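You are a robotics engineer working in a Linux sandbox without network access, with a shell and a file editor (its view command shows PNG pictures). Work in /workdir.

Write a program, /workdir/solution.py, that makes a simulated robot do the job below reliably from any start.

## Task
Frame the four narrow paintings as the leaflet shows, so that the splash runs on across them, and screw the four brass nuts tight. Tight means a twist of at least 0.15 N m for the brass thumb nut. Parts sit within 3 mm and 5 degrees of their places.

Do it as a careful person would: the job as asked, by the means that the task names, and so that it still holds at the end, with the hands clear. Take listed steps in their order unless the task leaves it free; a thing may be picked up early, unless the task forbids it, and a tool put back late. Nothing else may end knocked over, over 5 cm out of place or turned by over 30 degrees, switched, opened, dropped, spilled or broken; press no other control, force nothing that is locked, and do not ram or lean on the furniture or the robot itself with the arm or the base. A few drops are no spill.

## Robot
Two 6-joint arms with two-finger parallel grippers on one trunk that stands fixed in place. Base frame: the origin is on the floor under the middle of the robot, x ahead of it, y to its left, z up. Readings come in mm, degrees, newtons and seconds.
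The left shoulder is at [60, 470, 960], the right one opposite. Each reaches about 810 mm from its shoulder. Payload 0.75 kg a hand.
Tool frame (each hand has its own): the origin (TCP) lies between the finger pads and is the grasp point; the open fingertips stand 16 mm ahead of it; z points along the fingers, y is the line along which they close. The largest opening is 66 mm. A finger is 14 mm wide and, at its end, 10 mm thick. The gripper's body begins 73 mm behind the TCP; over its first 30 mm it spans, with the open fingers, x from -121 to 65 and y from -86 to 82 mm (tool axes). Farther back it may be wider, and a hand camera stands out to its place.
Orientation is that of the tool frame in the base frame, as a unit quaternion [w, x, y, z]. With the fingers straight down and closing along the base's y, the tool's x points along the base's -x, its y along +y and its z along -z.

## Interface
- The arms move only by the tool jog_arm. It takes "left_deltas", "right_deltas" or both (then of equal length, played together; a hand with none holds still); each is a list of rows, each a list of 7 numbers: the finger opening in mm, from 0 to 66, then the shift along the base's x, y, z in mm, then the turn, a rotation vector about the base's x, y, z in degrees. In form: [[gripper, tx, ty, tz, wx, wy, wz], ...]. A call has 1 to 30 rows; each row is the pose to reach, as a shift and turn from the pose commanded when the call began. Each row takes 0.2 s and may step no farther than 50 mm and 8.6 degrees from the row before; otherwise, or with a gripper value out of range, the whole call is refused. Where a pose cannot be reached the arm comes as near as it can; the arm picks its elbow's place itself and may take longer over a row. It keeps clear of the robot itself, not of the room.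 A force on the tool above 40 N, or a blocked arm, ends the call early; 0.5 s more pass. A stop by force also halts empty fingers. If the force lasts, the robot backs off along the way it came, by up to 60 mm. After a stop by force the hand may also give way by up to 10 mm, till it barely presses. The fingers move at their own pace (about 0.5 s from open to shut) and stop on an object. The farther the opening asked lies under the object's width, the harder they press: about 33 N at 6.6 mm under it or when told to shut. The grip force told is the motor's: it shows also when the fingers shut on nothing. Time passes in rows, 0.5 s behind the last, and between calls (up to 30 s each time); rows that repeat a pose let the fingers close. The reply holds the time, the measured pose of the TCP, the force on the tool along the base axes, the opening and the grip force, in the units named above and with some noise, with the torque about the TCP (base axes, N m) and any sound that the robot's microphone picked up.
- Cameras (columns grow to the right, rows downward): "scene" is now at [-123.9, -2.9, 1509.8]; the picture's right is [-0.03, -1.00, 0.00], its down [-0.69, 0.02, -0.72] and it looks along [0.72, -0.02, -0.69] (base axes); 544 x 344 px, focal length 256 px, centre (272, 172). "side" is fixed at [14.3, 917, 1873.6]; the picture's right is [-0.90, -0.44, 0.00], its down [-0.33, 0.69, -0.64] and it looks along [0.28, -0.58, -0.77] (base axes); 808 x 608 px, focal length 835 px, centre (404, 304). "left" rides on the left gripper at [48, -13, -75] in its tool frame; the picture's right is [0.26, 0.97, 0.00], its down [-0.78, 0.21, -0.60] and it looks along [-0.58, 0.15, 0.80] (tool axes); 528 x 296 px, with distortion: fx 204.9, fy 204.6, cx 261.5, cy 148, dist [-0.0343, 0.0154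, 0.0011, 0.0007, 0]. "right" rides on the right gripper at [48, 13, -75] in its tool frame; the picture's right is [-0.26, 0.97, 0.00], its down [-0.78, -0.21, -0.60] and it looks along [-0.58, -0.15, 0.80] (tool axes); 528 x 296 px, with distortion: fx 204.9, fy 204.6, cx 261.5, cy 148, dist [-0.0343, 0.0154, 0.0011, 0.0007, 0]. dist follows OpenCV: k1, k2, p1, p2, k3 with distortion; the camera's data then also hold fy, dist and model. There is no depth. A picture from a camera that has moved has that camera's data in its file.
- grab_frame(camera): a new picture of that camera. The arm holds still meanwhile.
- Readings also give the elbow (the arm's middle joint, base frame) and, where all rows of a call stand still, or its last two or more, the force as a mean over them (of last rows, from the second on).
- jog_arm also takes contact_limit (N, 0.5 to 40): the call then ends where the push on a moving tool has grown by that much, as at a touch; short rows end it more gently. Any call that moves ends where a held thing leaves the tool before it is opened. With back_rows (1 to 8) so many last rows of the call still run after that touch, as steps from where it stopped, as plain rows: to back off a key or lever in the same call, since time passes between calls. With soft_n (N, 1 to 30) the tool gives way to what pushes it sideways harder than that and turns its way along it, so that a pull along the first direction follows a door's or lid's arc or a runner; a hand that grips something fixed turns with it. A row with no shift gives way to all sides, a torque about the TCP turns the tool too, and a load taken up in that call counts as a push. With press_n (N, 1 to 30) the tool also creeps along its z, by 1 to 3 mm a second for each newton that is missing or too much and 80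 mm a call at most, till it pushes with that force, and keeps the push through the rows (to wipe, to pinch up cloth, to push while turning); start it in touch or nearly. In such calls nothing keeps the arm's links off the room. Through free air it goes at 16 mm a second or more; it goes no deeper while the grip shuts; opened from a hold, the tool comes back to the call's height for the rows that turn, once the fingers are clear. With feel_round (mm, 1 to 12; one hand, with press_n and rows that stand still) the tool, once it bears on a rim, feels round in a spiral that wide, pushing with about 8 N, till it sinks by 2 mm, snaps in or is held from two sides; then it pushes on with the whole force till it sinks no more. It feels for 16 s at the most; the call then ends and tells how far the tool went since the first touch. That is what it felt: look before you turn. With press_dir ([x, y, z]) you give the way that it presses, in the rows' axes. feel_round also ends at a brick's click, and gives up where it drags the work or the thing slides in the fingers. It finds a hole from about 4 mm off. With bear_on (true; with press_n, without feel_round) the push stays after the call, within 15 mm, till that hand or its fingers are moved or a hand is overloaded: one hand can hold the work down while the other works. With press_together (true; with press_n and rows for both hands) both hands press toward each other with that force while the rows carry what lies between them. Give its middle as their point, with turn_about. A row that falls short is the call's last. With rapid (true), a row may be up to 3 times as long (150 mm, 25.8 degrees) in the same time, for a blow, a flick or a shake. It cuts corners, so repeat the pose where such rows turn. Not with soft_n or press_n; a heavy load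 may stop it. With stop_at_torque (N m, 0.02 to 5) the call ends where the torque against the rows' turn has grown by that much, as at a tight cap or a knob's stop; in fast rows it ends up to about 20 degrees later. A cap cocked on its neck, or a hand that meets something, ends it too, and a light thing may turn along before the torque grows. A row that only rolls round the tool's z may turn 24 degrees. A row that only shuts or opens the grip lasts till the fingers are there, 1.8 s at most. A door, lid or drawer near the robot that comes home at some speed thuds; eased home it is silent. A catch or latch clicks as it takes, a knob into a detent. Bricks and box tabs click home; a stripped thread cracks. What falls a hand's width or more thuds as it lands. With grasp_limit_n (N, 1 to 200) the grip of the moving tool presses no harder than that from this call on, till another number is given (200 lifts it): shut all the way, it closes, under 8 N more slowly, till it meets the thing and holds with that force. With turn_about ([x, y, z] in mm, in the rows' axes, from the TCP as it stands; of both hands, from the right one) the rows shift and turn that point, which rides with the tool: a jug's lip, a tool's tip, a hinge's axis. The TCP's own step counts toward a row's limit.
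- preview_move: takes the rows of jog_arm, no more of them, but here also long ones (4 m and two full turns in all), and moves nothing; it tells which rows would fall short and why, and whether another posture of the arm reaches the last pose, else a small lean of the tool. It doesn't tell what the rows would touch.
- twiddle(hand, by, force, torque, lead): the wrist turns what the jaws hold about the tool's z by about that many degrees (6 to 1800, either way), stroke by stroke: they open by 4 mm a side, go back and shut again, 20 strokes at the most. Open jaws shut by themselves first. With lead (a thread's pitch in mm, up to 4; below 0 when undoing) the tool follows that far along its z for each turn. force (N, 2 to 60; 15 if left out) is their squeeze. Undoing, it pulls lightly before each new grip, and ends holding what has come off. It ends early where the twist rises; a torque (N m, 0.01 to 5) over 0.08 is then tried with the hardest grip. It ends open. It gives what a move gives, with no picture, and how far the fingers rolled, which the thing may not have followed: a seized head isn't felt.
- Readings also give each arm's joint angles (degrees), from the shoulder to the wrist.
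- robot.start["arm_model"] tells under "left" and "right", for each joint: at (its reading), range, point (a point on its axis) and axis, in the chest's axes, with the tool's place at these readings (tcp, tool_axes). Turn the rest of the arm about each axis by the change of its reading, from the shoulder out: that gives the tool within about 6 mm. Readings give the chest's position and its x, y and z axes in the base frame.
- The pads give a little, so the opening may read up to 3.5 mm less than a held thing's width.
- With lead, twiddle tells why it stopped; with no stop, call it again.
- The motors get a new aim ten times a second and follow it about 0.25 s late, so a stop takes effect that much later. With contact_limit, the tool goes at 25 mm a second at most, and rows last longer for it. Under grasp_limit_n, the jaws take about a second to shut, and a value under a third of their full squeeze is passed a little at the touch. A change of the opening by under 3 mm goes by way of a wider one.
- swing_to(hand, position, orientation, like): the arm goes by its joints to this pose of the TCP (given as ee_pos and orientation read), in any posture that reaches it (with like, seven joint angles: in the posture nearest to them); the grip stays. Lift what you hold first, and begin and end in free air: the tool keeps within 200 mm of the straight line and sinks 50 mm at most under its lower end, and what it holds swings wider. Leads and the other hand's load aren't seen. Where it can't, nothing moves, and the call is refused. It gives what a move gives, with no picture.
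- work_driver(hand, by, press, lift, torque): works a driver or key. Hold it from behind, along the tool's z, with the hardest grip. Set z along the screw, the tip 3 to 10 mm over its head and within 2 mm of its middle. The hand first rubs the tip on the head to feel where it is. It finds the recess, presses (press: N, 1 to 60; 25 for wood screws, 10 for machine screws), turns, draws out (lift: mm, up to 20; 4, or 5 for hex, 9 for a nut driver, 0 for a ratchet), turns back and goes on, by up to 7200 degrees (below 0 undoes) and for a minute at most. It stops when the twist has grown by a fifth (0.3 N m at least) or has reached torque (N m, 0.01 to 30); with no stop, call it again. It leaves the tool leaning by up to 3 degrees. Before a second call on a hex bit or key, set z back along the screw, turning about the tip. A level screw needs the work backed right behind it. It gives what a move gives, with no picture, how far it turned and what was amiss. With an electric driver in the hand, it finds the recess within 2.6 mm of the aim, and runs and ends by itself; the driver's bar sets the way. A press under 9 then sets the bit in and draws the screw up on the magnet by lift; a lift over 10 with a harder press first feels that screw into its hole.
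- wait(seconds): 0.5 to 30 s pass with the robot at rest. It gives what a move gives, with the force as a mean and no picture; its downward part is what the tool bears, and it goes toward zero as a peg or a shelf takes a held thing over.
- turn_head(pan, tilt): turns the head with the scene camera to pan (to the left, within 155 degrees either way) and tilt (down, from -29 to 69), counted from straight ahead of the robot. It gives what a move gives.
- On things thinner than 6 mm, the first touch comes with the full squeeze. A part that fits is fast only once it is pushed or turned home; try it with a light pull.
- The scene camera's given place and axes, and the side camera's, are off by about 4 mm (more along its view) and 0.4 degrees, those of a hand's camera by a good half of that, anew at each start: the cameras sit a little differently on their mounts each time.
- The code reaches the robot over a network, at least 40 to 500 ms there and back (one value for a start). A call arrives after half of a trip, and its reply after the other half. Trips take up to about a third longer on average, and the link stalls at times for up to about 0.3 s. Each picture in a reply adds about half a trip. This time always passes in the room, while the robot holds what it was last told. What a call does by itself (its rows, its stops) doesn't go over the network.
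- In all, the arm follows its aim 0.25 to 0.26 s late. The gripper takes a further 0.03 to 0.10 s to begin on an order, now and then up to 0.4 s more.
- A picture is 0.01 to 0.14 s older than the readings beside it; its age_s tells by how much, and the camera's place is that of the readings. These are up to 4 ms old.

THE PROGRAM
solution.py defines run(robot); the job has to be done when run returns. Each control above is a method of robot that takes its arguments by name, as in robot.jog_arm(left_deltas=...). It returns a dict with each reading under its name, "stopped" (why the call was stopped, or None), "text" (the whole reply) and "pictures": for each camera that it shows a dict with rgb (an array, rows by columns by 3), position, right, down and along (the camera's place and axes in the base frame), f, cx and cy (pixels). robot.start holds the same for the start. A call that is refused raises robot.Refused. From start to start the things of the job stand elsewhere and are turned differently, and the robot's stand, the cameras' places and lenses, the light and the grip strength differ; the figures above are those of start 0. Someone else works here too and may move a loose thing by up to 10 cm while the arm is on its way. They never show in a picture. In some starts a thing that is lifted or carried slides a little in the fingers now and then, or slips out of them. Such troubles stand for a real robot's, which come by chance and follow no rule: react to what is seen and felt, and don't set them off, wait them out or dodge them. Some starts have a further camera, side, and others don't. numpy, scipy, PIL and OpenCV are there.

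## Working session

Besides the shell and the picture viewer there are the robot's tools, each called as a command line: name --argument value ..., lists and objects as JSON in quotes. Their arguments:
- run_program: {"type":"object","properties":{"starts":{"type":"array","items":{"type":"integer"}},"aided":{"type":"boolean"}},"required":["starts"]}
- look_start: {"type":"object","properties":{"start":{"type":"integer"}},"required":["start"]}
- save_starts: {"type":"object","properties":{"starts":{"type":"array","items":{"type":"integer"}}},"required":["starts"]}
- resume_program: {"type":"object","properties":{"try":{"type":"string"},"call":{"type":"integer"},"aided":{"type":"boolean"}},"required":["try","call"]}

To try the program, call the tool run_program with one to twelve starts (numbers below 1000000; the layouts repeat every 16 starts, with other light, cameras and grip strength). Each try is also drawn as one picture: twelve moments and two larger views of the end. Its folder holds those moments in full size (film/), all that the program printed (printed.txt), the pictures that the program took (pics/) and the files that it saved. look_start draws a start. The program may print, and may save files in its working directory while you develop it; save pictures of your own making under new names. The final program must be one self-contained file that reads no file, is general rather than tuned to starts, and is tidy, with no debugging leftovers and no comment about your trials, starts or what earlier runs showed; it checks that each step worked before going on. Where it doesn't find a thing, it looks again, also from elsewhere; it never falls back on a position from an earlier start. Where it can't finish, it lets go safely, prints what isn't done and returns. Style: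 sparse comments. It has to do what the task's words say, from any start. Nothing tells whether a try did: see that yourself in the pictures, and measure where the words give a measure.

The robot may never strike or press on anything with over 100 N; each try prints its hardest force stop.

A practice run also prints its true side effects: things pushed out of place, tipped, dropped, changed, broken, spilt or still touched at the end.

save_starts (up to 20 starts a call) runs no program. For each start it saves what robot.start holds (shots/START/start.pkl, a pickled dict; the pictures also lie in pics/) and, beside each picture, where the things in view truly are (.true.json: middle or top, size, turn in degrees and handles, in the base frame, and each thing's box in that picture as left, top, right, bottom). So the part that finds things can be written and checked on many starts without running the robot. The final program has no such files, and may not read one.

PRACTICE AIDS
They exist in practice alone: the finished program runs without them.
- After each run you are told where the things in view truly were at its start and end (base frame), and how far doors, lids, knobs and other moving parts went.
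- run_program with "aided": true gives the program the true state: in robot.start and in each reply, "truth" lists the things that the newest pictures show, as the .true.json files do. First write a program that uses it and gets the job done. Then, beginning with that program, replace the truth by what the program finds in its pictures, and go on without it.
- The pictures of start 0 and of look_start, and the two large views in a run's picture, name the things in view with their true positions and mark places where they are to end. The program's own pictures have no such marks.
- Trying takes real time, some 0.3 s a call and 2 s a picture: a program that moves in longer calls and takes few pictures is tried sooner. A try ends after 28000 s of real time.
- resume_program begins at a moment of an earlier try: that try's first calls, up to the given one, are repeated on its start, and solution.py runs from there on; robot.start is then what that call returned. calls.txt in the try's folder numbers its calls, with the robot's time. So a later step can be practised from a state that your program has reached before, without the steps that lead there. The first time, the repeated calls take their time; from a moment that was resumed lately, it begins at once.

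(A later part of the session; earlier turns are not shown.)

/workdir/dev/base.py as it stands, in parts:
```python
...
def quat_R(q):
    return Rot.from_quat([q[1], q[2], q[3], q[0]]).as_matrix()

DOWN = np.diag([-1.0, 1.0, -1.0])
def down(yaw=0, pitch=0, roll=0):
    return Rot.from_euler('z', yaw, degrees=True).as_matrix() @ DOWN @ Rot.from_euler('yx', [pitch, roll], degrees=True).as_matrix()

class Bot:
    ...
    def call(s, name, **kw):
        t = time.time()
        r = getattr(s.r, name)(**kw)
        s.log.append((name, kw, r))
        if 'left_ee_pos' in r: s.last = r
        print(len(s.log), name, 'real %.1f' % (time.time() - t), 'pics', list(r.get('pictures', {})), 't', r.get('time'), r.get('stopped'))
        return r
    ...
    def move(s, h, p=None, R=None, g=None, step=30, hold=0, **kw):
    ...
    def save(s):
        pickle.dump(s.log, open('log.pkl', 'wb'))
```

View /workdir/runs/002_start0/film.png

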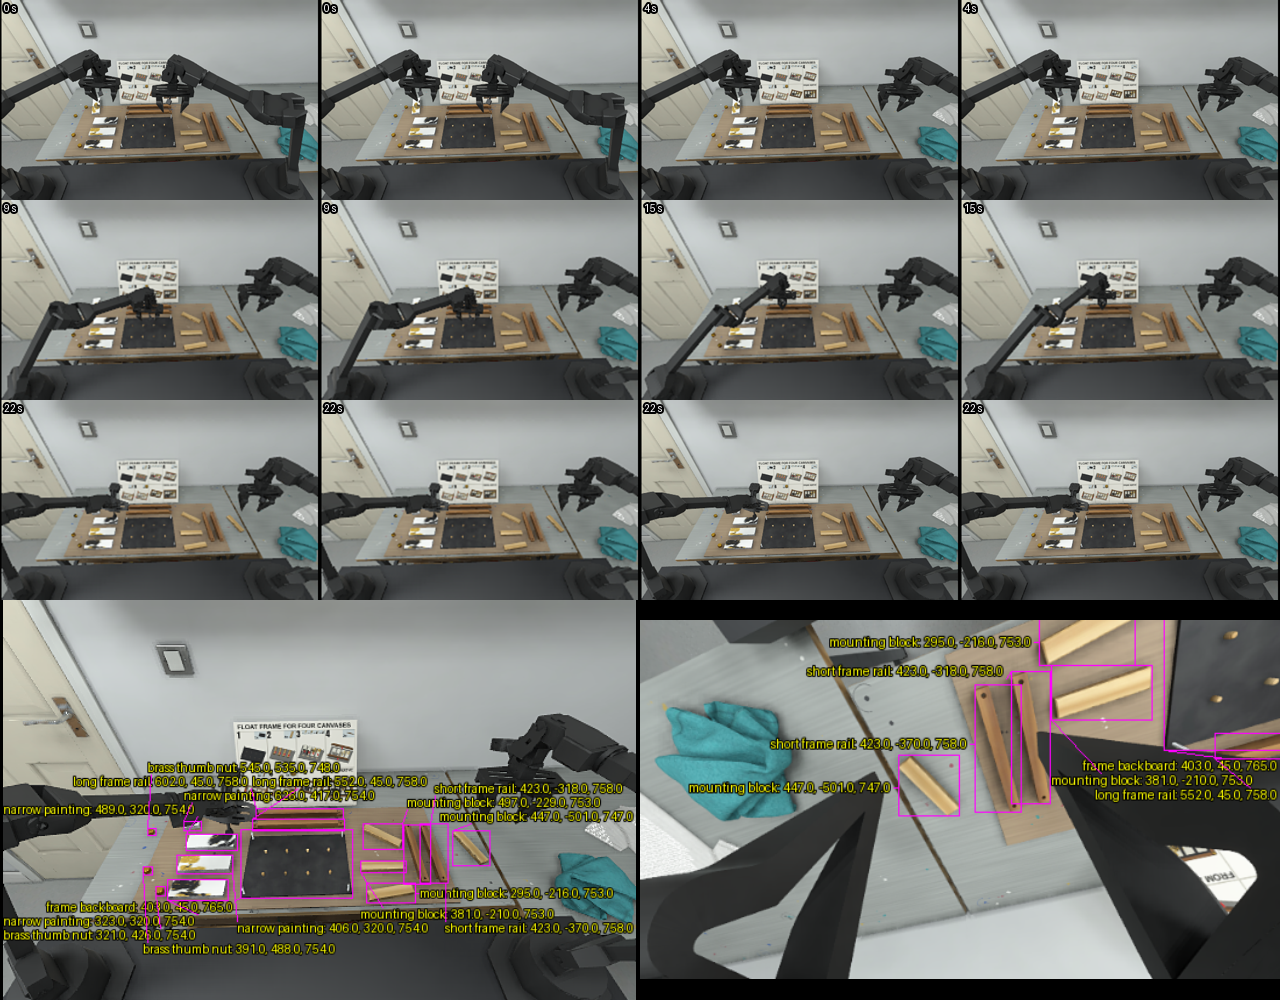

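```bash
cd /workdir; cat > dev/mont.py <<'EOF'
import sys
from PIL import Image
def mont(files, out, cols=2, scale=1.0):
    ims=[f if isinstance(f,Image.Image) else Image.open(f) for f in files]
    ims=[i.resize((int(i.width*scale),int(i.height*scale)),Image.LANCZOS) if scale!=1 else i for i in ims]
    w=max(i.width for i in ims); h=max(i.height for i in ims)
    W=Image.new('RGB',(w*cols,h*((len(ims)+cols-1)//cols)))
    for k,i in enumerate(ims): W.paste(i,(w*(k%cols),h*(k//cols)))
    W.save(out)
if __name__=='__main__':
    mont(sys.argv[4:], sys.argv[1], int(sys.argv[2]), float(sys.argv[3]))
EOF
cd runs/002_start0/pics; python ../../../dev/mont.py /workdir/pics/m.png 2 1.5 004_left.png 006_left.png 009_left.png 011_left.png 018_left.png 021_left.png
```

```text
(no output)
```

View /workdir/pics/m.png

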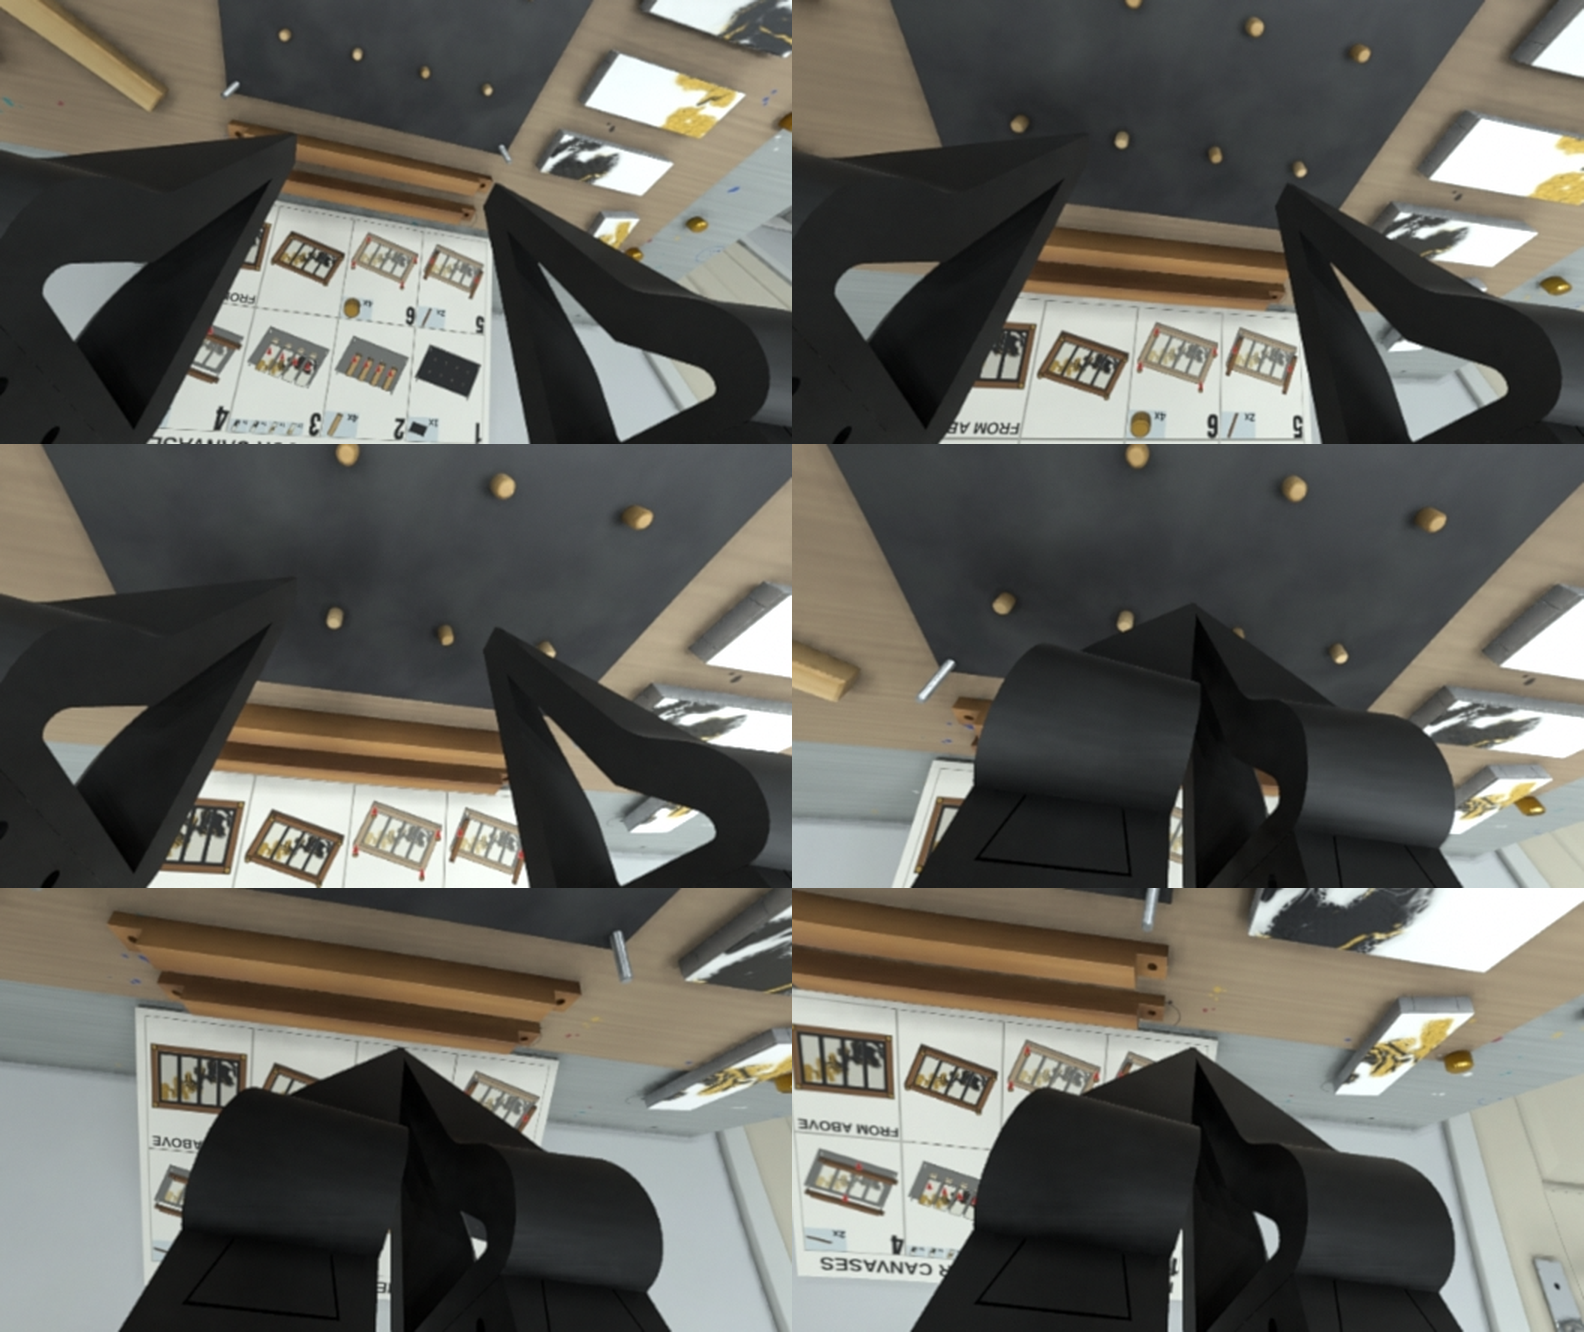

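```bash
cd /workdir; cat > dev/kin.py <<'EOF'
import numpy as np
from scipy.spatial.transform import Rotation as Rot
J = [0, 1, 3, 4, 5, 6]
def rotv(w):
    a = np.linalg.norm(w)
    if a < 1e-12: return np.eye(3)
    k = np.asarray(w) / a
    K = np.array([[0, -k[2], k[1]], [k[2], 0, -k[0]], [-k[1], k[0], 0]])
    return np.eye(3) + np.sin(a) * K + (1 - np.cos(a)) * K @ K
def logR(R): return Rot.from_matrix(R).as_rotvec()
class Kin:
    """canonical arm: q in rad, signs as read"""
    A, B, C, E = 305.94, 300.0, 199.7, np.arctan2(60, 300)
    def __init__(s, side):
        s.sg = 1 if side == 'left' else -1
        s.sh = np.array([60, 470 * s.sg, 960.0])
    def frames(s, q):
        sg = s.sg
        R = rotv([0, 0, -sg * q[0]]); p = s.sh.copy()
        ax = [np.array([0, 0, -sg * 1.0])]; pt = [p.copy()]
        ax.append(R[:, 1].copy()); pt.append(p.copy())
        R = R @ rotv([0, q[1], 0]); p = p + R @ [60, 0, 300.0]
        ax.append(R[:, 1].copy()); pt.append(p.copy())
        R = R @ rotv([0, q[2] - np.pi / 2, 0]); p = p + R @ [300.0, 0, 0]
        ax.append(-sg * R[:, 0]); pt.append(p.copy())
        R = R @ rotv([-sg * q[3], 0, 0])
        ax.append(R[:, 1].copy()); pt.append(p.copy())
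        R = R @ rotv([0, q[4], 0])
        ax.append(-sg * R[:, 0]); pt.append(p.copy())
        R = R @ rotv([-sg * q[5], 0, 0]); p = p + R @ [s.C, 0, 0]
        return p, R @ np.array([[0, 0, 1.0], [0, 1, 0], [-1, 0, 0]]).T.T @ np.diag([-1, 1, 1.0]) @ np.diag([-1, 1, 1.0]), np.array(ax), np.array(pt)
EOF
python - <<'EOF'
import sys,pickle; sys.path.insert(0,'dev')
from kin import *; from base import *
np.set_printoptions(precision=3,suppress=True)
for s in (0,8):
  d=pickle.load(open(f'shots/{s}/start.pkl','rb'))
  for h in ('left','right'):
    m=d['arm_model'][h]; q=np.radians(np.array(m['at'])[J])
    p,R,ax,pt=Kin(h).frames(q)
    print(h,p,m['tcp'],d[h+'_ee_pos']); print(R.T.ravel(), np.ravel(m['tool_axes'])); print(np.abs(ax-np.array(m['axis'])[J]).max(1), pt[2:4]-[0,0,960], m['point'][3],m['point'][5])
EOF
```

```text
left [ 356.668  219.114 1072.134] [356.4, 219.4, 112.2] [356.4, 219.5, 1072.1]
[-1.     0.002  0.011  0.002  1.     0.008 -0.011  0.008 -1.   ] [-1.     0.002  0.01   0.002  1.     0.008 -0.01   0.008 -1.   ]
[0. 0. 0. 0. 0. 0.] [[130.151 410.718 291.83 ]
 [358.781 217.511 311.816]] [129.8, 411.0, 291.9] [358.4, 217.8, 311.9]
right [ 283.749  -60.296 1070.96 ] [283.6, -60.7, 111.1] [283.6, -60.8, 1071.0]
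[-1.    -0.003  0.007 -0.003  1.    -0.013 -0.007 -0.013 -1.   ] [-1.    -0.002  0.006 -0.002  1.    -0.013 -0.006 -0.013 -1.   ]
[0. 0. 0. 0. 0. 0.] [[ 144.276 -315.683  250.367]
 [ 285.136  -57.757  310.639]] [144.1, -316.1, 250.6] [285.0, -58.1, 310.8]
left [ 288.354   34.983 1060.219] [288.2, 35.3, 100.4] [288.1, 35.3, 1060.3]
[-1.     0.002  0.007  0.002  1.     0.01  -0.007  0.01  -1.   ] [-1.     0.001  0.006  0.001  1.     0.011 -0.006  0.011 -1.   ]
[0. 0. 0. 0. 0. 0.] [[154.017 291.075 229.667]
 [289.684  32.887 299.904]] [153.8, 291.4, 229.9] [289.5, 33.2, 300.1]
right [ 475.873 -321.116  988.244] [475.6, -321.3, 28.3] [475.4, -321.2, 988.3]
[-1.    -0.004  0.012 -0.004  1.    -0.005 -0.012 -0.005 -1.   ] [-1.    -0.003  0.011 -0.003  1.    -0.005 -0.011 -0.005 -1.   ]
[0. 0. 0. 0. 0. 0.] [[ 198.436 -420.378  268.278]
 [ 478.275 -320.071  227.927]] [198.0, -420.5, 268.4] [477.9, -320.2, 228.1]
```

```bash
cd /workdir; cat > dev/kin.py <<'EOF'
import numpy as np
from scipy.spatial.transform import Rotation as Rot
J = [0, 1, 3, 4, 5, 6]
def rotv(w):
    a = np.linalg.norm(w)
    if a < 1e-12: return np.eye(3)
    k = np.asarray(w) / a
    K = np.array([[0, -k[2], k[1]], [k[2], 0, -k[0]], [-k[1], k[0], 0]])
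    return np.eye(3) + np.sin(a) * K + (1 - np.cos(a)) * K @ K
def logR(R): return Rot.from_matrix(R).as_rotvec()
TOOL = np.array([[0, 0, 1.0], [0, 1, 0], [-1, 0, 0]])
class Kin:
    """canonical arm: q in rad, signs as read"""
    A, B, C, E = np.hypot(59.55, 300), 300.0, 199.7, np.arctan2(59.55, 300)
    def __init__(s, side):
        s.sg = 1 if side == 'left' else -1
        s.sh = np.array([60, 470 * s.sg, 960.0])
    def frames(s, q):
        sg = s.sg
        R = rotv([0, 0, -sg * q[0]]); p = s.sh.copy()
        ax = [np.array([0, 0, -sg * 1.0])]; pt = [p.copy()]
        ax.append(R[:, 1].copy()); pt.append(p.copy())
        R = R @ rotv([0, q[1], 0]); p = p + R @ [59.55, 0, 300.0]
        ax.append(R[:, 1].copy()); pt.append(p.copy())
        R = R @ rotv([0, q[2] - np.pi / 2, 0]); p = p + R @ [300.0, 0, 0]
        ax.append(-sg * R[:, 0]); pt.append(p.copy())
        R = R @ rotv([-sg * q[3], 0, 0])
        ax.append(R[:, 1].copy()); pt.append(p.copy())
        R = R @ rotv([0, q[4], 0])
        ax.append(-sg * R[:, 0]); pt.append(p.copy())
        R = R @ rotv([-sg * q[5], 0, 0]); p = p + R @ [s.C, 0, 0]
        return p, R @ TOOL, np.array(ax), np.array(pt)
    def fk(s, q): return s.frames(q)[:2]
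    def jac(s, q):
        p, R, ax, pt = s.frames(q)
        return np.vstack([np.cross(ax, p - pt).T, ax.T])
    def ik(s, p, R):
        w = p - s.C * R[:, 2] - s.sh
        r, d = np.hypot(w[0], w[1]), np.linalg.norm(w)
        if d >= s.A + s.B: return None
        a1 = np.arctan2(w[1], w[0])
        el = np.arctan2(w[2], r) + np.arccos((s.A**2 + d * d - s.B**2) / (2 * s.A * d))
        q2 = np.pi / 2 - el - s.E
        q3 = np.pi - np.arccos((s.A**2 + s.B**2 - d * d) / (2 * s.A * s.B)) + s.E
        M = (rotv([0, 0, a1]) @ rotv([0, q2 + q3 - np.pi / 2, 0])).T @ R @ TOOL.T
        a4 = np.arctan2(M[1, 0], -M[2, 0]); a5 = np.arccos(np.clip(M[0, 0], -1, 1)); a6 = np.arctan2(M[0, 1], M[0, 2])
        return np.array([-s.sg * a1, q2, q3, -s.sg * a4, a5, -s.sg * a6])
EOF
python - <<'EOF'
import sys,pickle; sys.path.insert(0,'dev')
from kin import *; from base import *
np.set_printoptions(precision=2,suppress=True)
L=pickle.load(open('runs/002_start0/log.pkl','rb'))
K=Kin('left')
for i,c in ((2,[420,45,1000]),(4,[400,45,900]),(6,[400,45,830]),(8,[400,45,830]),(14,None)):
    r=L[i][2]; q=np.array(r['left_joint angles'])[J]
    qi=np.degrees(K.ik(np.array(r['left_ee_pos']),quat_R(r['left_orientation'])))
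    print(q,qi-q, (q-np.degrees(K.ik(np.array(c),DOWN))) if c else '')
    W=np.r_[r['left_contact_force'],np.array(r['left_wrist_torque'])*1000]
    print('    tau',K.jac(np.radians(q)).T@W/1000)
EOF
cat dev/kin.py dev/base.py > solution.py; cat >> solution.py <<'EOF'

def run(robot):
    b = Bot(robot); rng = np.random.default_rng(0)
    b.cmds = []
    def mv(h, p, R, **kw):
        b.move(h, p, R, **kw); b.log[-1][2]['cmd'] = dict(b.cmd)
    try:
        b.move('right', [300, -400, 1050])
        for h, sg in (('left', 1), ('right', -1)):
            K = Kin(h)
            n = 0
            while n < 30:
                p = np.array([rng.uniform(300, 480), 45 + sg * rng.uniform(-80, 200), rng.uniform(870, 1000)])
                d = np.array([403, 45]) - p[:2]
                yaw = rng.uniform(-150, 100) * sg
                R = down(yaw, rng.uniform(-10, 30), rng.uniform(-15, 15))
                q = K.ik(p, R)
                if q is None or np.degrees(q[2]) < 32 or abs(np.degrees(q[5])) > 150 or np.degrees(q[4]) > 120: continue
                c = p + R @ [48, -13 * sg, -75]; al = R @ [-0.35, 0.1 * sg, 0.93]
                hit = c + al * (750 - c[2]) / al[2]
                if abs(hit[0] - 403) > 70 or abs(hit[1] - 45) > 110: continue
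                q0 = K.ik(*b.cmd[h])
                if abs(np.degrees(q[5] - q0[5])) > 120: continue
                ok = all((lambda qq: qq is not None and np.degrees(qq[2]) > 25)(K.ik(b.cmd[h][0] * (1 - t) + p * t, rotv(logR(R @ b.cmd[h][1].T) * t) @ b.cmd[h][1])) for t in (.25, .5, .75))
                if not ok: continue
                mv(h, p, R, step=25)
                b.call('wait', seconds=0.5)
                if n % 5 == 0: b.call('wait', seconds=2)
                b.call('grab_frame', camera=h)
                n += 1
            mv(h, [300, 400 * sg, 1050], down(0))
    finally:
        b.save()
EOF
```

```text
AttributeError: 'NoneType' object has no attribute 'degrees'

The above exception was the direct cause of the following exception:

Traceback (most recent call last):
  File "<stdin>", line 9, in <module>
TypeError: loop of ufunc does not support argument 0 of type NoneType which has no callable degrees method
```

run_program --starts '[0]'

```text
start 0: the program ran to its end; ended at 311 s after 195 calls; force stops 0; side effects: none; picture: runs/003_start0/film.png
truly, at the start (base frame, mm): frame backboard middle [403.0, 45.0, 765.0], turned -90.0 degrees; mounting block middle [295.0, -216.0, 753.0], turned -82.0 degrees; narrow painting middle [489.0, 320.0, 754.0], turned 0.0 degrees; mounting block middle [381.0, -210.0, 753.0], turned -90.0 degrees; narrow painting middle [323.0, 320.0, 754.0], turned -180.0 degrees; mounting block middle [447.0, -501.0, 747.0], turned 19.0 degrees; narrow painting middle [626.0, 417.0, 754.0], turned 103.0 degrees; mounting block middle [497.0, -229.0, 753.0], turned -126.0 degrees; narrow painting middle [406.0, 320.0, 754.0], turned 0.0 degrees; long frame rail middle [552.0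, 45.0, 758.0], turned -90.0 degrees; short frame rail middle [423.0, -318.0, 758.0], turned 0.0 degrees; long frame rail middle [602.0, 45.0, 758.0], turned -90.0 degrees; short frame rail middle [423.0, -370.0, 758.0], turned 0.0 degrees; brass thumb nut middle [321.0, 426.0, 754.0], turned -93.0 degrees; brass thumb nut middle [391.0, 488.0, 754.0], turned -97.0 degrees; brass thumb nut middle [545.0, 535.0, 748.0], turned -91.0 degrees
truly, at the end (base frame, mm): frame backboard middle [403.0, 45.0, 765.0], turned -90.0 degrees; mounting block middle [295.0, -216.0, 753.0], turned -82.0 degrees; narrow painting middle [489.0, 320.0, 754.0], turned 0.0 degrees; mounting block middle [381.0, -210.0, 753.0], turned -90.0 degrees; narrow painting middle [323.0, 320.0, 754.0], turned -180.0 degrees; mounting block middle [447.0, -501.0, 747.0], turned 19.0 degrees; narrow painting middle [626.0, 417.0, 754.0], turned 103.0 degrees; mounting block middle [497.0, -229.0, 753.0], turned -126.0 degrees; narrow painting middle [406.0, 320.0, 754.0], turned 0.0 degrees; long frame rail middle [552.0, 45.0, 758.0], turned -90.0 degrees; short frame rail middle [423.0, -318.0, 758.0], turned 0.0 degrees; long frame rail middle [602.0, 45.0, 758.0], turned -90.0 degrees; short frame rail middle [423.0, -370.0, 758.0], turned 0.0 degrees; brass thumb nut middle [321.0, 426.0, 754.0], turned -93.0 degrees; brass thumb nut middle [391.0, 488.0, 754.0], turned -97.0 degrees; brass thumb nut middle [545.0, 535.0, 748.0], turned -91.0 degrees
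.6 -4.6  1.4] [-0.07  0.85 -0.65] F [-6.6, -9.9, -0.4] T [-0.11, 0.16, 0.01] open 66.2 0.0
168 wait real 0.8 pics [] t 268.1 None
169 grab_frame real 1.4 pics ['right'] t None None
170 jog_arm real 2.4 pics [] t 272.5 None
    right cmd [475.4 -86.  885. ] err [ -4.9  -1.8 -16. ] [-2.43  0.96  0.31] F [8.5, 6.3, -3.1] T [-0.04, 0.16, 0.06] open 66.2 0.0
171 wait real 0.8 pics [] t 273.8 None
172 grab_frame real 1.4 pics ['right'] t None None
173 jog_arm real 2.1 pics [] t 277.2 None
    right cmd [341.  -60.7 883.7] err [ -0.6  -3.4 -12.3] [-0.79  0.94 -1.06] F [3.9, 5.4, -1.7] T [0.14, -0.07, -0.07] open 66.2 0.1
174 wait real 0.9 pics [] t 278.5 None
175 grab_frame real 1.3 pics ['right'] t None None
176 jog_arm real 1.4 pics [] t 280.9 None
    right cmd [328.2  -5.8 987.9] err [  0.4  -3.  -18. ] [-1.66  0.72 -0.02] F [-0.4, -0.5, -3.3] T [0.13, -0.06, 0.01] open 66.2 0.0
177 wait real 0.8 pics [] t 282.1 None
178 grab_frame real 1.3 pics ['right'] t None None
179 jog_arm real 1.5 pics [] t 284.4 None
    right cmd [350.2 -20.1 885.8] err [-1.7 -1.7  7.3] [-0.37 -1.2  -0.49] F [0.0, 1.7, 2.3] T [-0.09, 0.06, 0.09] open 66.2 0.1
180 wait real 1.3 pics [] t 285.8 None
181 wait real 1.6 pics [] t 288.6 None
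182 grab_frame real 1.2 pics ['right'] t None None
183 jog_arm real 2.3 pics [] t 292.4 None
    right cmd [314.  -49.9 986.5] err [  0.3  -2.3 -15.4] [-1.31  2.51 -0.87] F [0.2, 0.2, -2.8] T [0.17, -0.07, -0.06] open 66.2 0.0
184 wait real 0.9 pics [] t 293.6 None
185 grab_frame real 1.5 pics ['right'] t None None
186 jog_arm real 1.6 pics [] t 296.4 None
    right cmd [335.7  26.6 891.5] err [-0.8 -4.8  3.4] [0.06 0.13 0.21] F [-1.8, -3.6, 0.9] T [-0.13, 0.04, 0.09] open 66.2 0.0
187 wait real 0.9 pics [] t 297.7 None
188 grab_frame real 1.3 pics ['right'] t None None
189 jog_arm real 1.8 pics [] t 301.2 None
    right cmd [434.5 -14.2 916.9] err [-3.1 -3.2 -3.4] [-1.5  -0.27  0.13] F [-2.9, -2.5, 0.2] T [-0.09, 0.03, 0.04] open 66.2 0.2
190 wait real 1.2 pics [] t 302.6 None
191 grab_frame real 1.1 pics ['right'] t None None
192 jog_arm real 1.7 pics [] t 305.1 None
    right cmd [380.8   2.4 899.9] err [ 0.3 -4.3  1.5] [-0.13 -0.46 -1.14] F [-8.7, -10.3, -1.6] T [0.05, -0.08, -0.06] open 66.2 0.0
193 wait real 0.8 pics [] t 306.4 None
194 grab_frame real 1.2 pics ['right'] t None None
195 jog_arm real 3.2 pics [] t 310.6 None
    right cmd [ 300. -400. 1050.] err [2.3 2.3 4.3] [0.8  0.34 0.  ] F [4.6, 1.5, 2.2] T [0.09, -0.16, -0.04] open 66.2 0.0
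```

```bash
cd /workdir; python - <<'EOF'
import sys,pickle; sys.path.insert(0,'dev')
from kin import *; from base import *
np.set_printoptions(precision=2,suppress=True,linewidth=200,formatter={'float':lambda x:'%6.2f'%x})
L=pickle.load(open('runs/003_start0/log.pkl','rb'))
h='left';K=Kin(h); prev=None
for name,kw,r in L[:62]:
    if name=='grab_frame': continue
    if name=='jog_arm':
        if h+'_deltas' not in kw: continue
        qc=np.degrees(K.ik(*r['cmd'][h])); 
        dq=qc-prev if prev is not None else qc*0; prev=qc
        print('q',qc,'dir',''.join('+' if x>0 else '-' for x in dq))
    q=np.degrees(K.ik(np.array(r[h+'_ee_pos']),quat_R(r[h+'_orientation'])))
    W=np.r_[r[h+'_contact_force'],np.array(r[h+'_wrist_torque'])*1000]
    print('     ',name[:4],'e',q-qc,' tau',K.jac(np.radians(q)).T@W/1000)
EOF
```

```text
q [ 29.56  24.56  82.76  27.19  78.30 109.38] dir ------
      jog_ e [  0.62  -0.30  -1.10  -1.55   1.25   1.02]  tau [ -0.08  -0.91  -0.86   0.14  -0.06  -0.03]
      wait e [  0.49  -0.26  -0.98  -1.29   1.11   0.93]  tau [  0.03  -0.83  -1.08   0.22  -0.26  -0.03]
      wait e [  0.51  -0.20  -0.95  -1.36   1.19   1.12]  tau [  0.05  -1.10  -0.58   0.13   0.23  -0.03]
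q [ 45.77  23.55  70.59   7.98  69.65 138.57] dir +----+
      jog_ e [  0.20   0.34   0.39  -0.77   1.46   0.65]  tau [ -0.27   1.00   2.22  -0.21   1.47   0.01]
      wait e [  0.31   0.38   0.07  -1.06   1.39   0.82]  tau [  0.31   1.07   2.27   0.04   1.48  -0.00]
q [ 44.06  49.62  45.43   9.10  93.36  74.85] dir -+-++-
      jog_ e [  0.07  -1.26   2.22  -0.51  -1.05   0.88]  tau [  0.06   1.52   3.56  -0.18   2.79   0.05]
      wait e [  0.05  -1.08   1.91  -0.43  -0.86   0.74]  tau [  0.17   1.65   3.36  -0.12   2.52   0.02]
q [ 50.82  37.83  59.88  -2.84  79.72 123.87] dir +-+--+
      jog_ e [  0.18   2.56  -0.82  -0.78   1.25   0.22]  tau [ -0.46  -0.85  -3.44  -0.22  -2.67  -0.05]
      wait e [  0.25   2.34  -0.51  -0.89   1.05   0.32]  tau [  0.53  -0.03  -2.71   0.16  -2.38  -0.00]
q [ 53.38  41.99  60.05   5.04  75.44  47.22] dir ++++--
      jog_ e [  0.01  -1.21   2.25  -0.43  -1.24   0.44]  tau [  0.42   0.80   3.18   0.03   2.37  -0.01]
      wait e [  0.00  -1.12   2.11  -0.36  -1.26   0.41]  tau [ -0.21   0.83   2.98  -0.23   2.14  -0.01]
q [ 60.91   2.28 112.23 -24.98  56.40 -67.27] dir +-+---
      jog_ e [ -0.50   1.44  -1.25   2.05   1.77  -1.47]  tau [  0.56  -0.24  -2.37  -0.13  -1.31   0.03]
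      wait e [ -0.51   1.37  -1.17   2.05   1.75  -1.59]  tau [  0.31   0.12  -1.67  -0.11  -1.10   0.04]
      wait e [ -0.51   1.34  -1.11   2.04   1.72  -1.57]  tau [  0.39   0.32  -1.50  -0.05  -1.14   0.01]
q [ 54.00  31.75  56.40  -5.31  97.53  44.15] dir -+-+++
      jog_ e [  0.23  -0.85   1.46  -0.24  -0.61  -0.43]  tau [ -0.15   0.70   1.92   0.00   1.47   0.03]
      wait e [  0.22  -0.88   1.37  -0.01  -0.74  -0.20]  tau [  0.15   1.00   3.07   0.19   2.18   0.01]
q [ 38.99  44.80  48.92   8.81  90.75 137.71] dir -+-+-+
      jog_ e [  0.63   0.38  -1.27  -1.47   1.87   0.19]  tau [  0.06  -0.41   0.49  -0.04   0.87   0.00]
      wait e [  0.57   0.35  -1.15  -1.36   1.66   0.28]  tau [  0.33  -0.93  -0.26   0.12   0.36  -0.01]
q [ 26.40  15.38  94.13  26.07  54.50 101.88] dir --++--
      jog_ e [  0.81   1.85  -1.20  -2.50   1.09   2.65]  tau [ -0.21   0.25  -2.26   0.25  -1.56  -0.00]
      wait e [  0.60   1.61  -0.63  -2.00   0.72   2.33]  tau [ -0.14   0.38  -1.78   0.17  -1.27   0.01]
q [ 58.25  32.19  78.48  -6.82  72.56  91.77] dir ++--+-
      jog_ e [  0.19  -1.24   1.92  -0.60  -0.74   0.82]  tau [ -0.10   0.93   2.98   0.19   1.74   0.01]
      wait e [  0.26  -1.10   1.71  -0.74  -0.58   0.70]  tau [ -0.40   0.83   2.72   0.04   1.60  -0.00]
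q [ 50.27  11.11 110.38   9.27  42.56  95.12] dir --++-+
      jog_ e [  0.78   1.25  -0.48  -2.18   0.94   1.94]  tau [  0.08  -0.08  -2.09   0.07  -1.17  -0.02]
      wait e [  0.63   1.21  -0.35  -1.86   0.80   2.20]  tau [  0.33   0.03  -2.36   0.17  -1.33  -0.03]
      wait e [  0.60   1.12  -0.25  -1.84   0.79   2.15]  tau [  0.24   0.35  -1.76   0.17  -1.09   0.02]
q [ 44.12  31.31  57.38   1.32  78.72 136.82] dir -+--++
      jog_ e [  0.61   0.18  -0.31  -1.04   1.23   0.24]  tau [  0.04   1.42   3.22   0.02   2.25  -0.02]
      wait e [  0.55   0.46  -0.89  -1.06   1.65   0.51]  tau [  0.52   1.95   3.44   0.13   2.17  -0.05]
q [ 43.67  17.22 103.90  12.30  41.37 117.63] dir --++--
      jog_ e [  0.71   1.59  -0.64  -2.54   1.15   2.65]  tau [ -0.07  -0.11  -2.35   0.05  -1.38  -0.04]
      wait e [  0.66   1.38  -0.33  -2.33   1.08   2.45]  tau [ -0.43  -0.20  -2.57  -0.02  -1.41  -0.00]
q [ 34.48  37.69  70.53  16.86  69.97  55.69] dir -+-++-
      jog_ e [  0.24  -1.11   1.98  -0.35  -0.97   0.90]  tau [  0.70   1.07   2.89  -0.04   1.81   0.03]
      wait e [  0.25  -1.00   1.82  -0.35  -0.90   0.81]  tau [  0.63   1.04   2.97  -0.10   1.82   0.06]
q [ 40.39  12.65  85.20  -1.87  78.01 -21.74] dir +-+-+-
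      jog_ e [ -0.65   1.77  -0.68   1.11   0.50  -0.29]  tau [ -0.11  -0.35  -2.71   0.01  -1.99   0.03]
      wait e [ -0.60   1.67  -0.57   0.99   0.51  -0.33]  tau [  0.05  -0.14  -2.40   0.08  -1.86   0.03]
q [ 47.76  52.39  38.53   2.11  95.56  66.74] dir ++-+++
      jog_ e [  0.01  -1.23   2.42  -0.78  -1.06  -0.26]  tau [  0.38   1.80   3.43   0.05   2.76  -0.04]
      wait e [  0.05  -1.06   1.96  -0.70  -0.88   0.00]  tau [ -0.07   1.96   3.45  -0.08   2.69   0.03]
      wait e [  0.08  -0.95   1.73  -0.70  -0.76   0.03]  tau [ -0.64   1.31   2.66  -0.31   2.19  -0.03]
q [ 58.84  46.67  57.49 -25.50  91.00 -37.15] dir +-+---
      jog_ e [ -0.53   2.34  -0.83   1.29   1.02  -0.24]  tau [  1.37  -0.42  -3.05  -0.04  -2.67  -0.03]
      wait e [ -0.52   2.20  -0.61   1.25   0.80  -0.32]  tau [  0.64  -0.82  -3.11  -0.32  -2.45   0.01]
q [ 47.79  34.37  64.02   1.41  97.90 -14.10] dir --++++
      jog_ e [ -0.17   1.97  -0.28   0.43   0.33  -0.38]  tau [  0.20  -0.55  -2.98   0.11  -2.22  -0.00]
      wait e [ -0.23   1.88  -0.07   0.57   0.29  -0.34]  tau [ -0.04  -0.24  -2.73  -0.04  -2.16  -0.04]
q [ 49.84  42.45  45.99  -1.29  98.36  47.89] dir ++--++
      jog_ e [ -0.08  -1.20   2.15  -0.08  -1.16  -0.40]  tau [ -0.11   1.51   3.33   0.02   2.47  -0.03]
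      wait e [ -0.01  -1.09   1.98  -0.23  -1.08  -0.12]  tau [ -0.34   1.24   3.16  -0.02   2.49   0.01]
```

```bash
cd /workdir; cat > dev/cam.py <<'EOF'
import numpy as np, cv2
class Cam:
    def __init__(s, pic):
        s.rgb = pic['rgb']; s.h, s.w = s.rgb.shape[:2]
        s.p = np.array(pic['position'], float)
        u, _, vt = np.linalg.svd(np.array([pic['right'], pic['down'], pic['along']], float).T); s.R = u @ vt
        s.f = np.array([pic['f'], pic.get('fy', pic['f'])]); s.c = np.array([pic['cx'], pic['cy']], float)
        s.k = np.array(pic.get('dist', [0] * 5), float)
    def lens(s, P):
        z = np.maximum(P[..., 2], 1e-3); x, y = P[..., 0] / z, P[..., 1] / z
        r2 = np.minimum(x * x + y * y, 4.0); k1, k2, p1, p2, k3 = s.k
        g = 1 + r2 * (k1 + r2 * (k2 + r2 * k3))
        return np.stack([x * g + 2 * p1 * x * y + p2 * (r2 + 2 * x * x), y * g + p1 * (r2 + 2 * y * y) + 2 * p2 * x * y], -1) * s.f + s.c
    def project(s, P): return s.lens((np.asarray(P, float) - s.p) @ s.R)
    def rays(s, uv):
        K = np.array([[s.f[0], 0, s.c[0]], [0, s.f[1], s.c[1]], [0, 0, 1]])
        n = cv2.undistortPoints(np.asarray(uv, float).reshape(-1, 1, 2), K, s.k).reshape(-1, 2)
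        return np.c_[n, np.ones(len(n))] @ s.R.T
    def on_plane(s, uv, z):
        d = s.rays(uv); return s.p + d * ((z - s.p[2]) / d[:, 2:])
EOF
python - <<'EOF'
import sys,pickle; sys.path.insert(0,'dev')
from kin import *; from base import *; from cam import *; from mont import mont
from PIL import Image
np.set_printoptions(precision=1,suppress=True,linewidth=200)
d=pickle.load(open('shots/0/start.pkl','rb')); c=Cam(d['pictures']['side'])
px=np.array([[768,686],[895,735],[819,607],[943,654],[867,533],[989,577],[913,462],[1032,504]])/3+[120,100]-.5
print(c.on_plane(px,757)-[403,45,0])
print(c.on_plane(np.array([[637,680],[954,803]])/3+[120,100]-.5,785)-[403,45,0])
L=pickle.load(open('runs/003_start0/log.pkl','rb'))
ims=[]
for name,kw,r in L:
    if name!='grab_frame': continue
    c=Cam(r['pictures'][kw['camera']]); im=c.rgb.copy()
    P=np.array([[403+x,45+y,757] for x in (-40,40) for y in (-97.5,-32.5,32.5,97.5)]+[[403+x,45+y,785] for x in (-97,97) for y in (-144.5,144.5)])
    for u in c.project(P): cv2.circle(im,tuple(int(x) for x in u),2,(255,0,0),-1)
    ims.append(Image.fromarray(im))
mont(ims[0:60:7],'pics/m.png',3)
EOF
```

```text
[[ 39.5  98.8 757. ]
 [-40.3  99.  757. ]
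 [ 39.4  33.6 757. ]
 [-40.3  34.2 757. ]
 [ 39.3 -30.7 757. ]
 [-40.4 -30.7 757. ]
 [ 39.1 -95.6 757. ]
 [-40.2 -95.3 757. ]]
[[ 96.1 146.1 785. ]
 [-96.7 145.8 785. ]]
```

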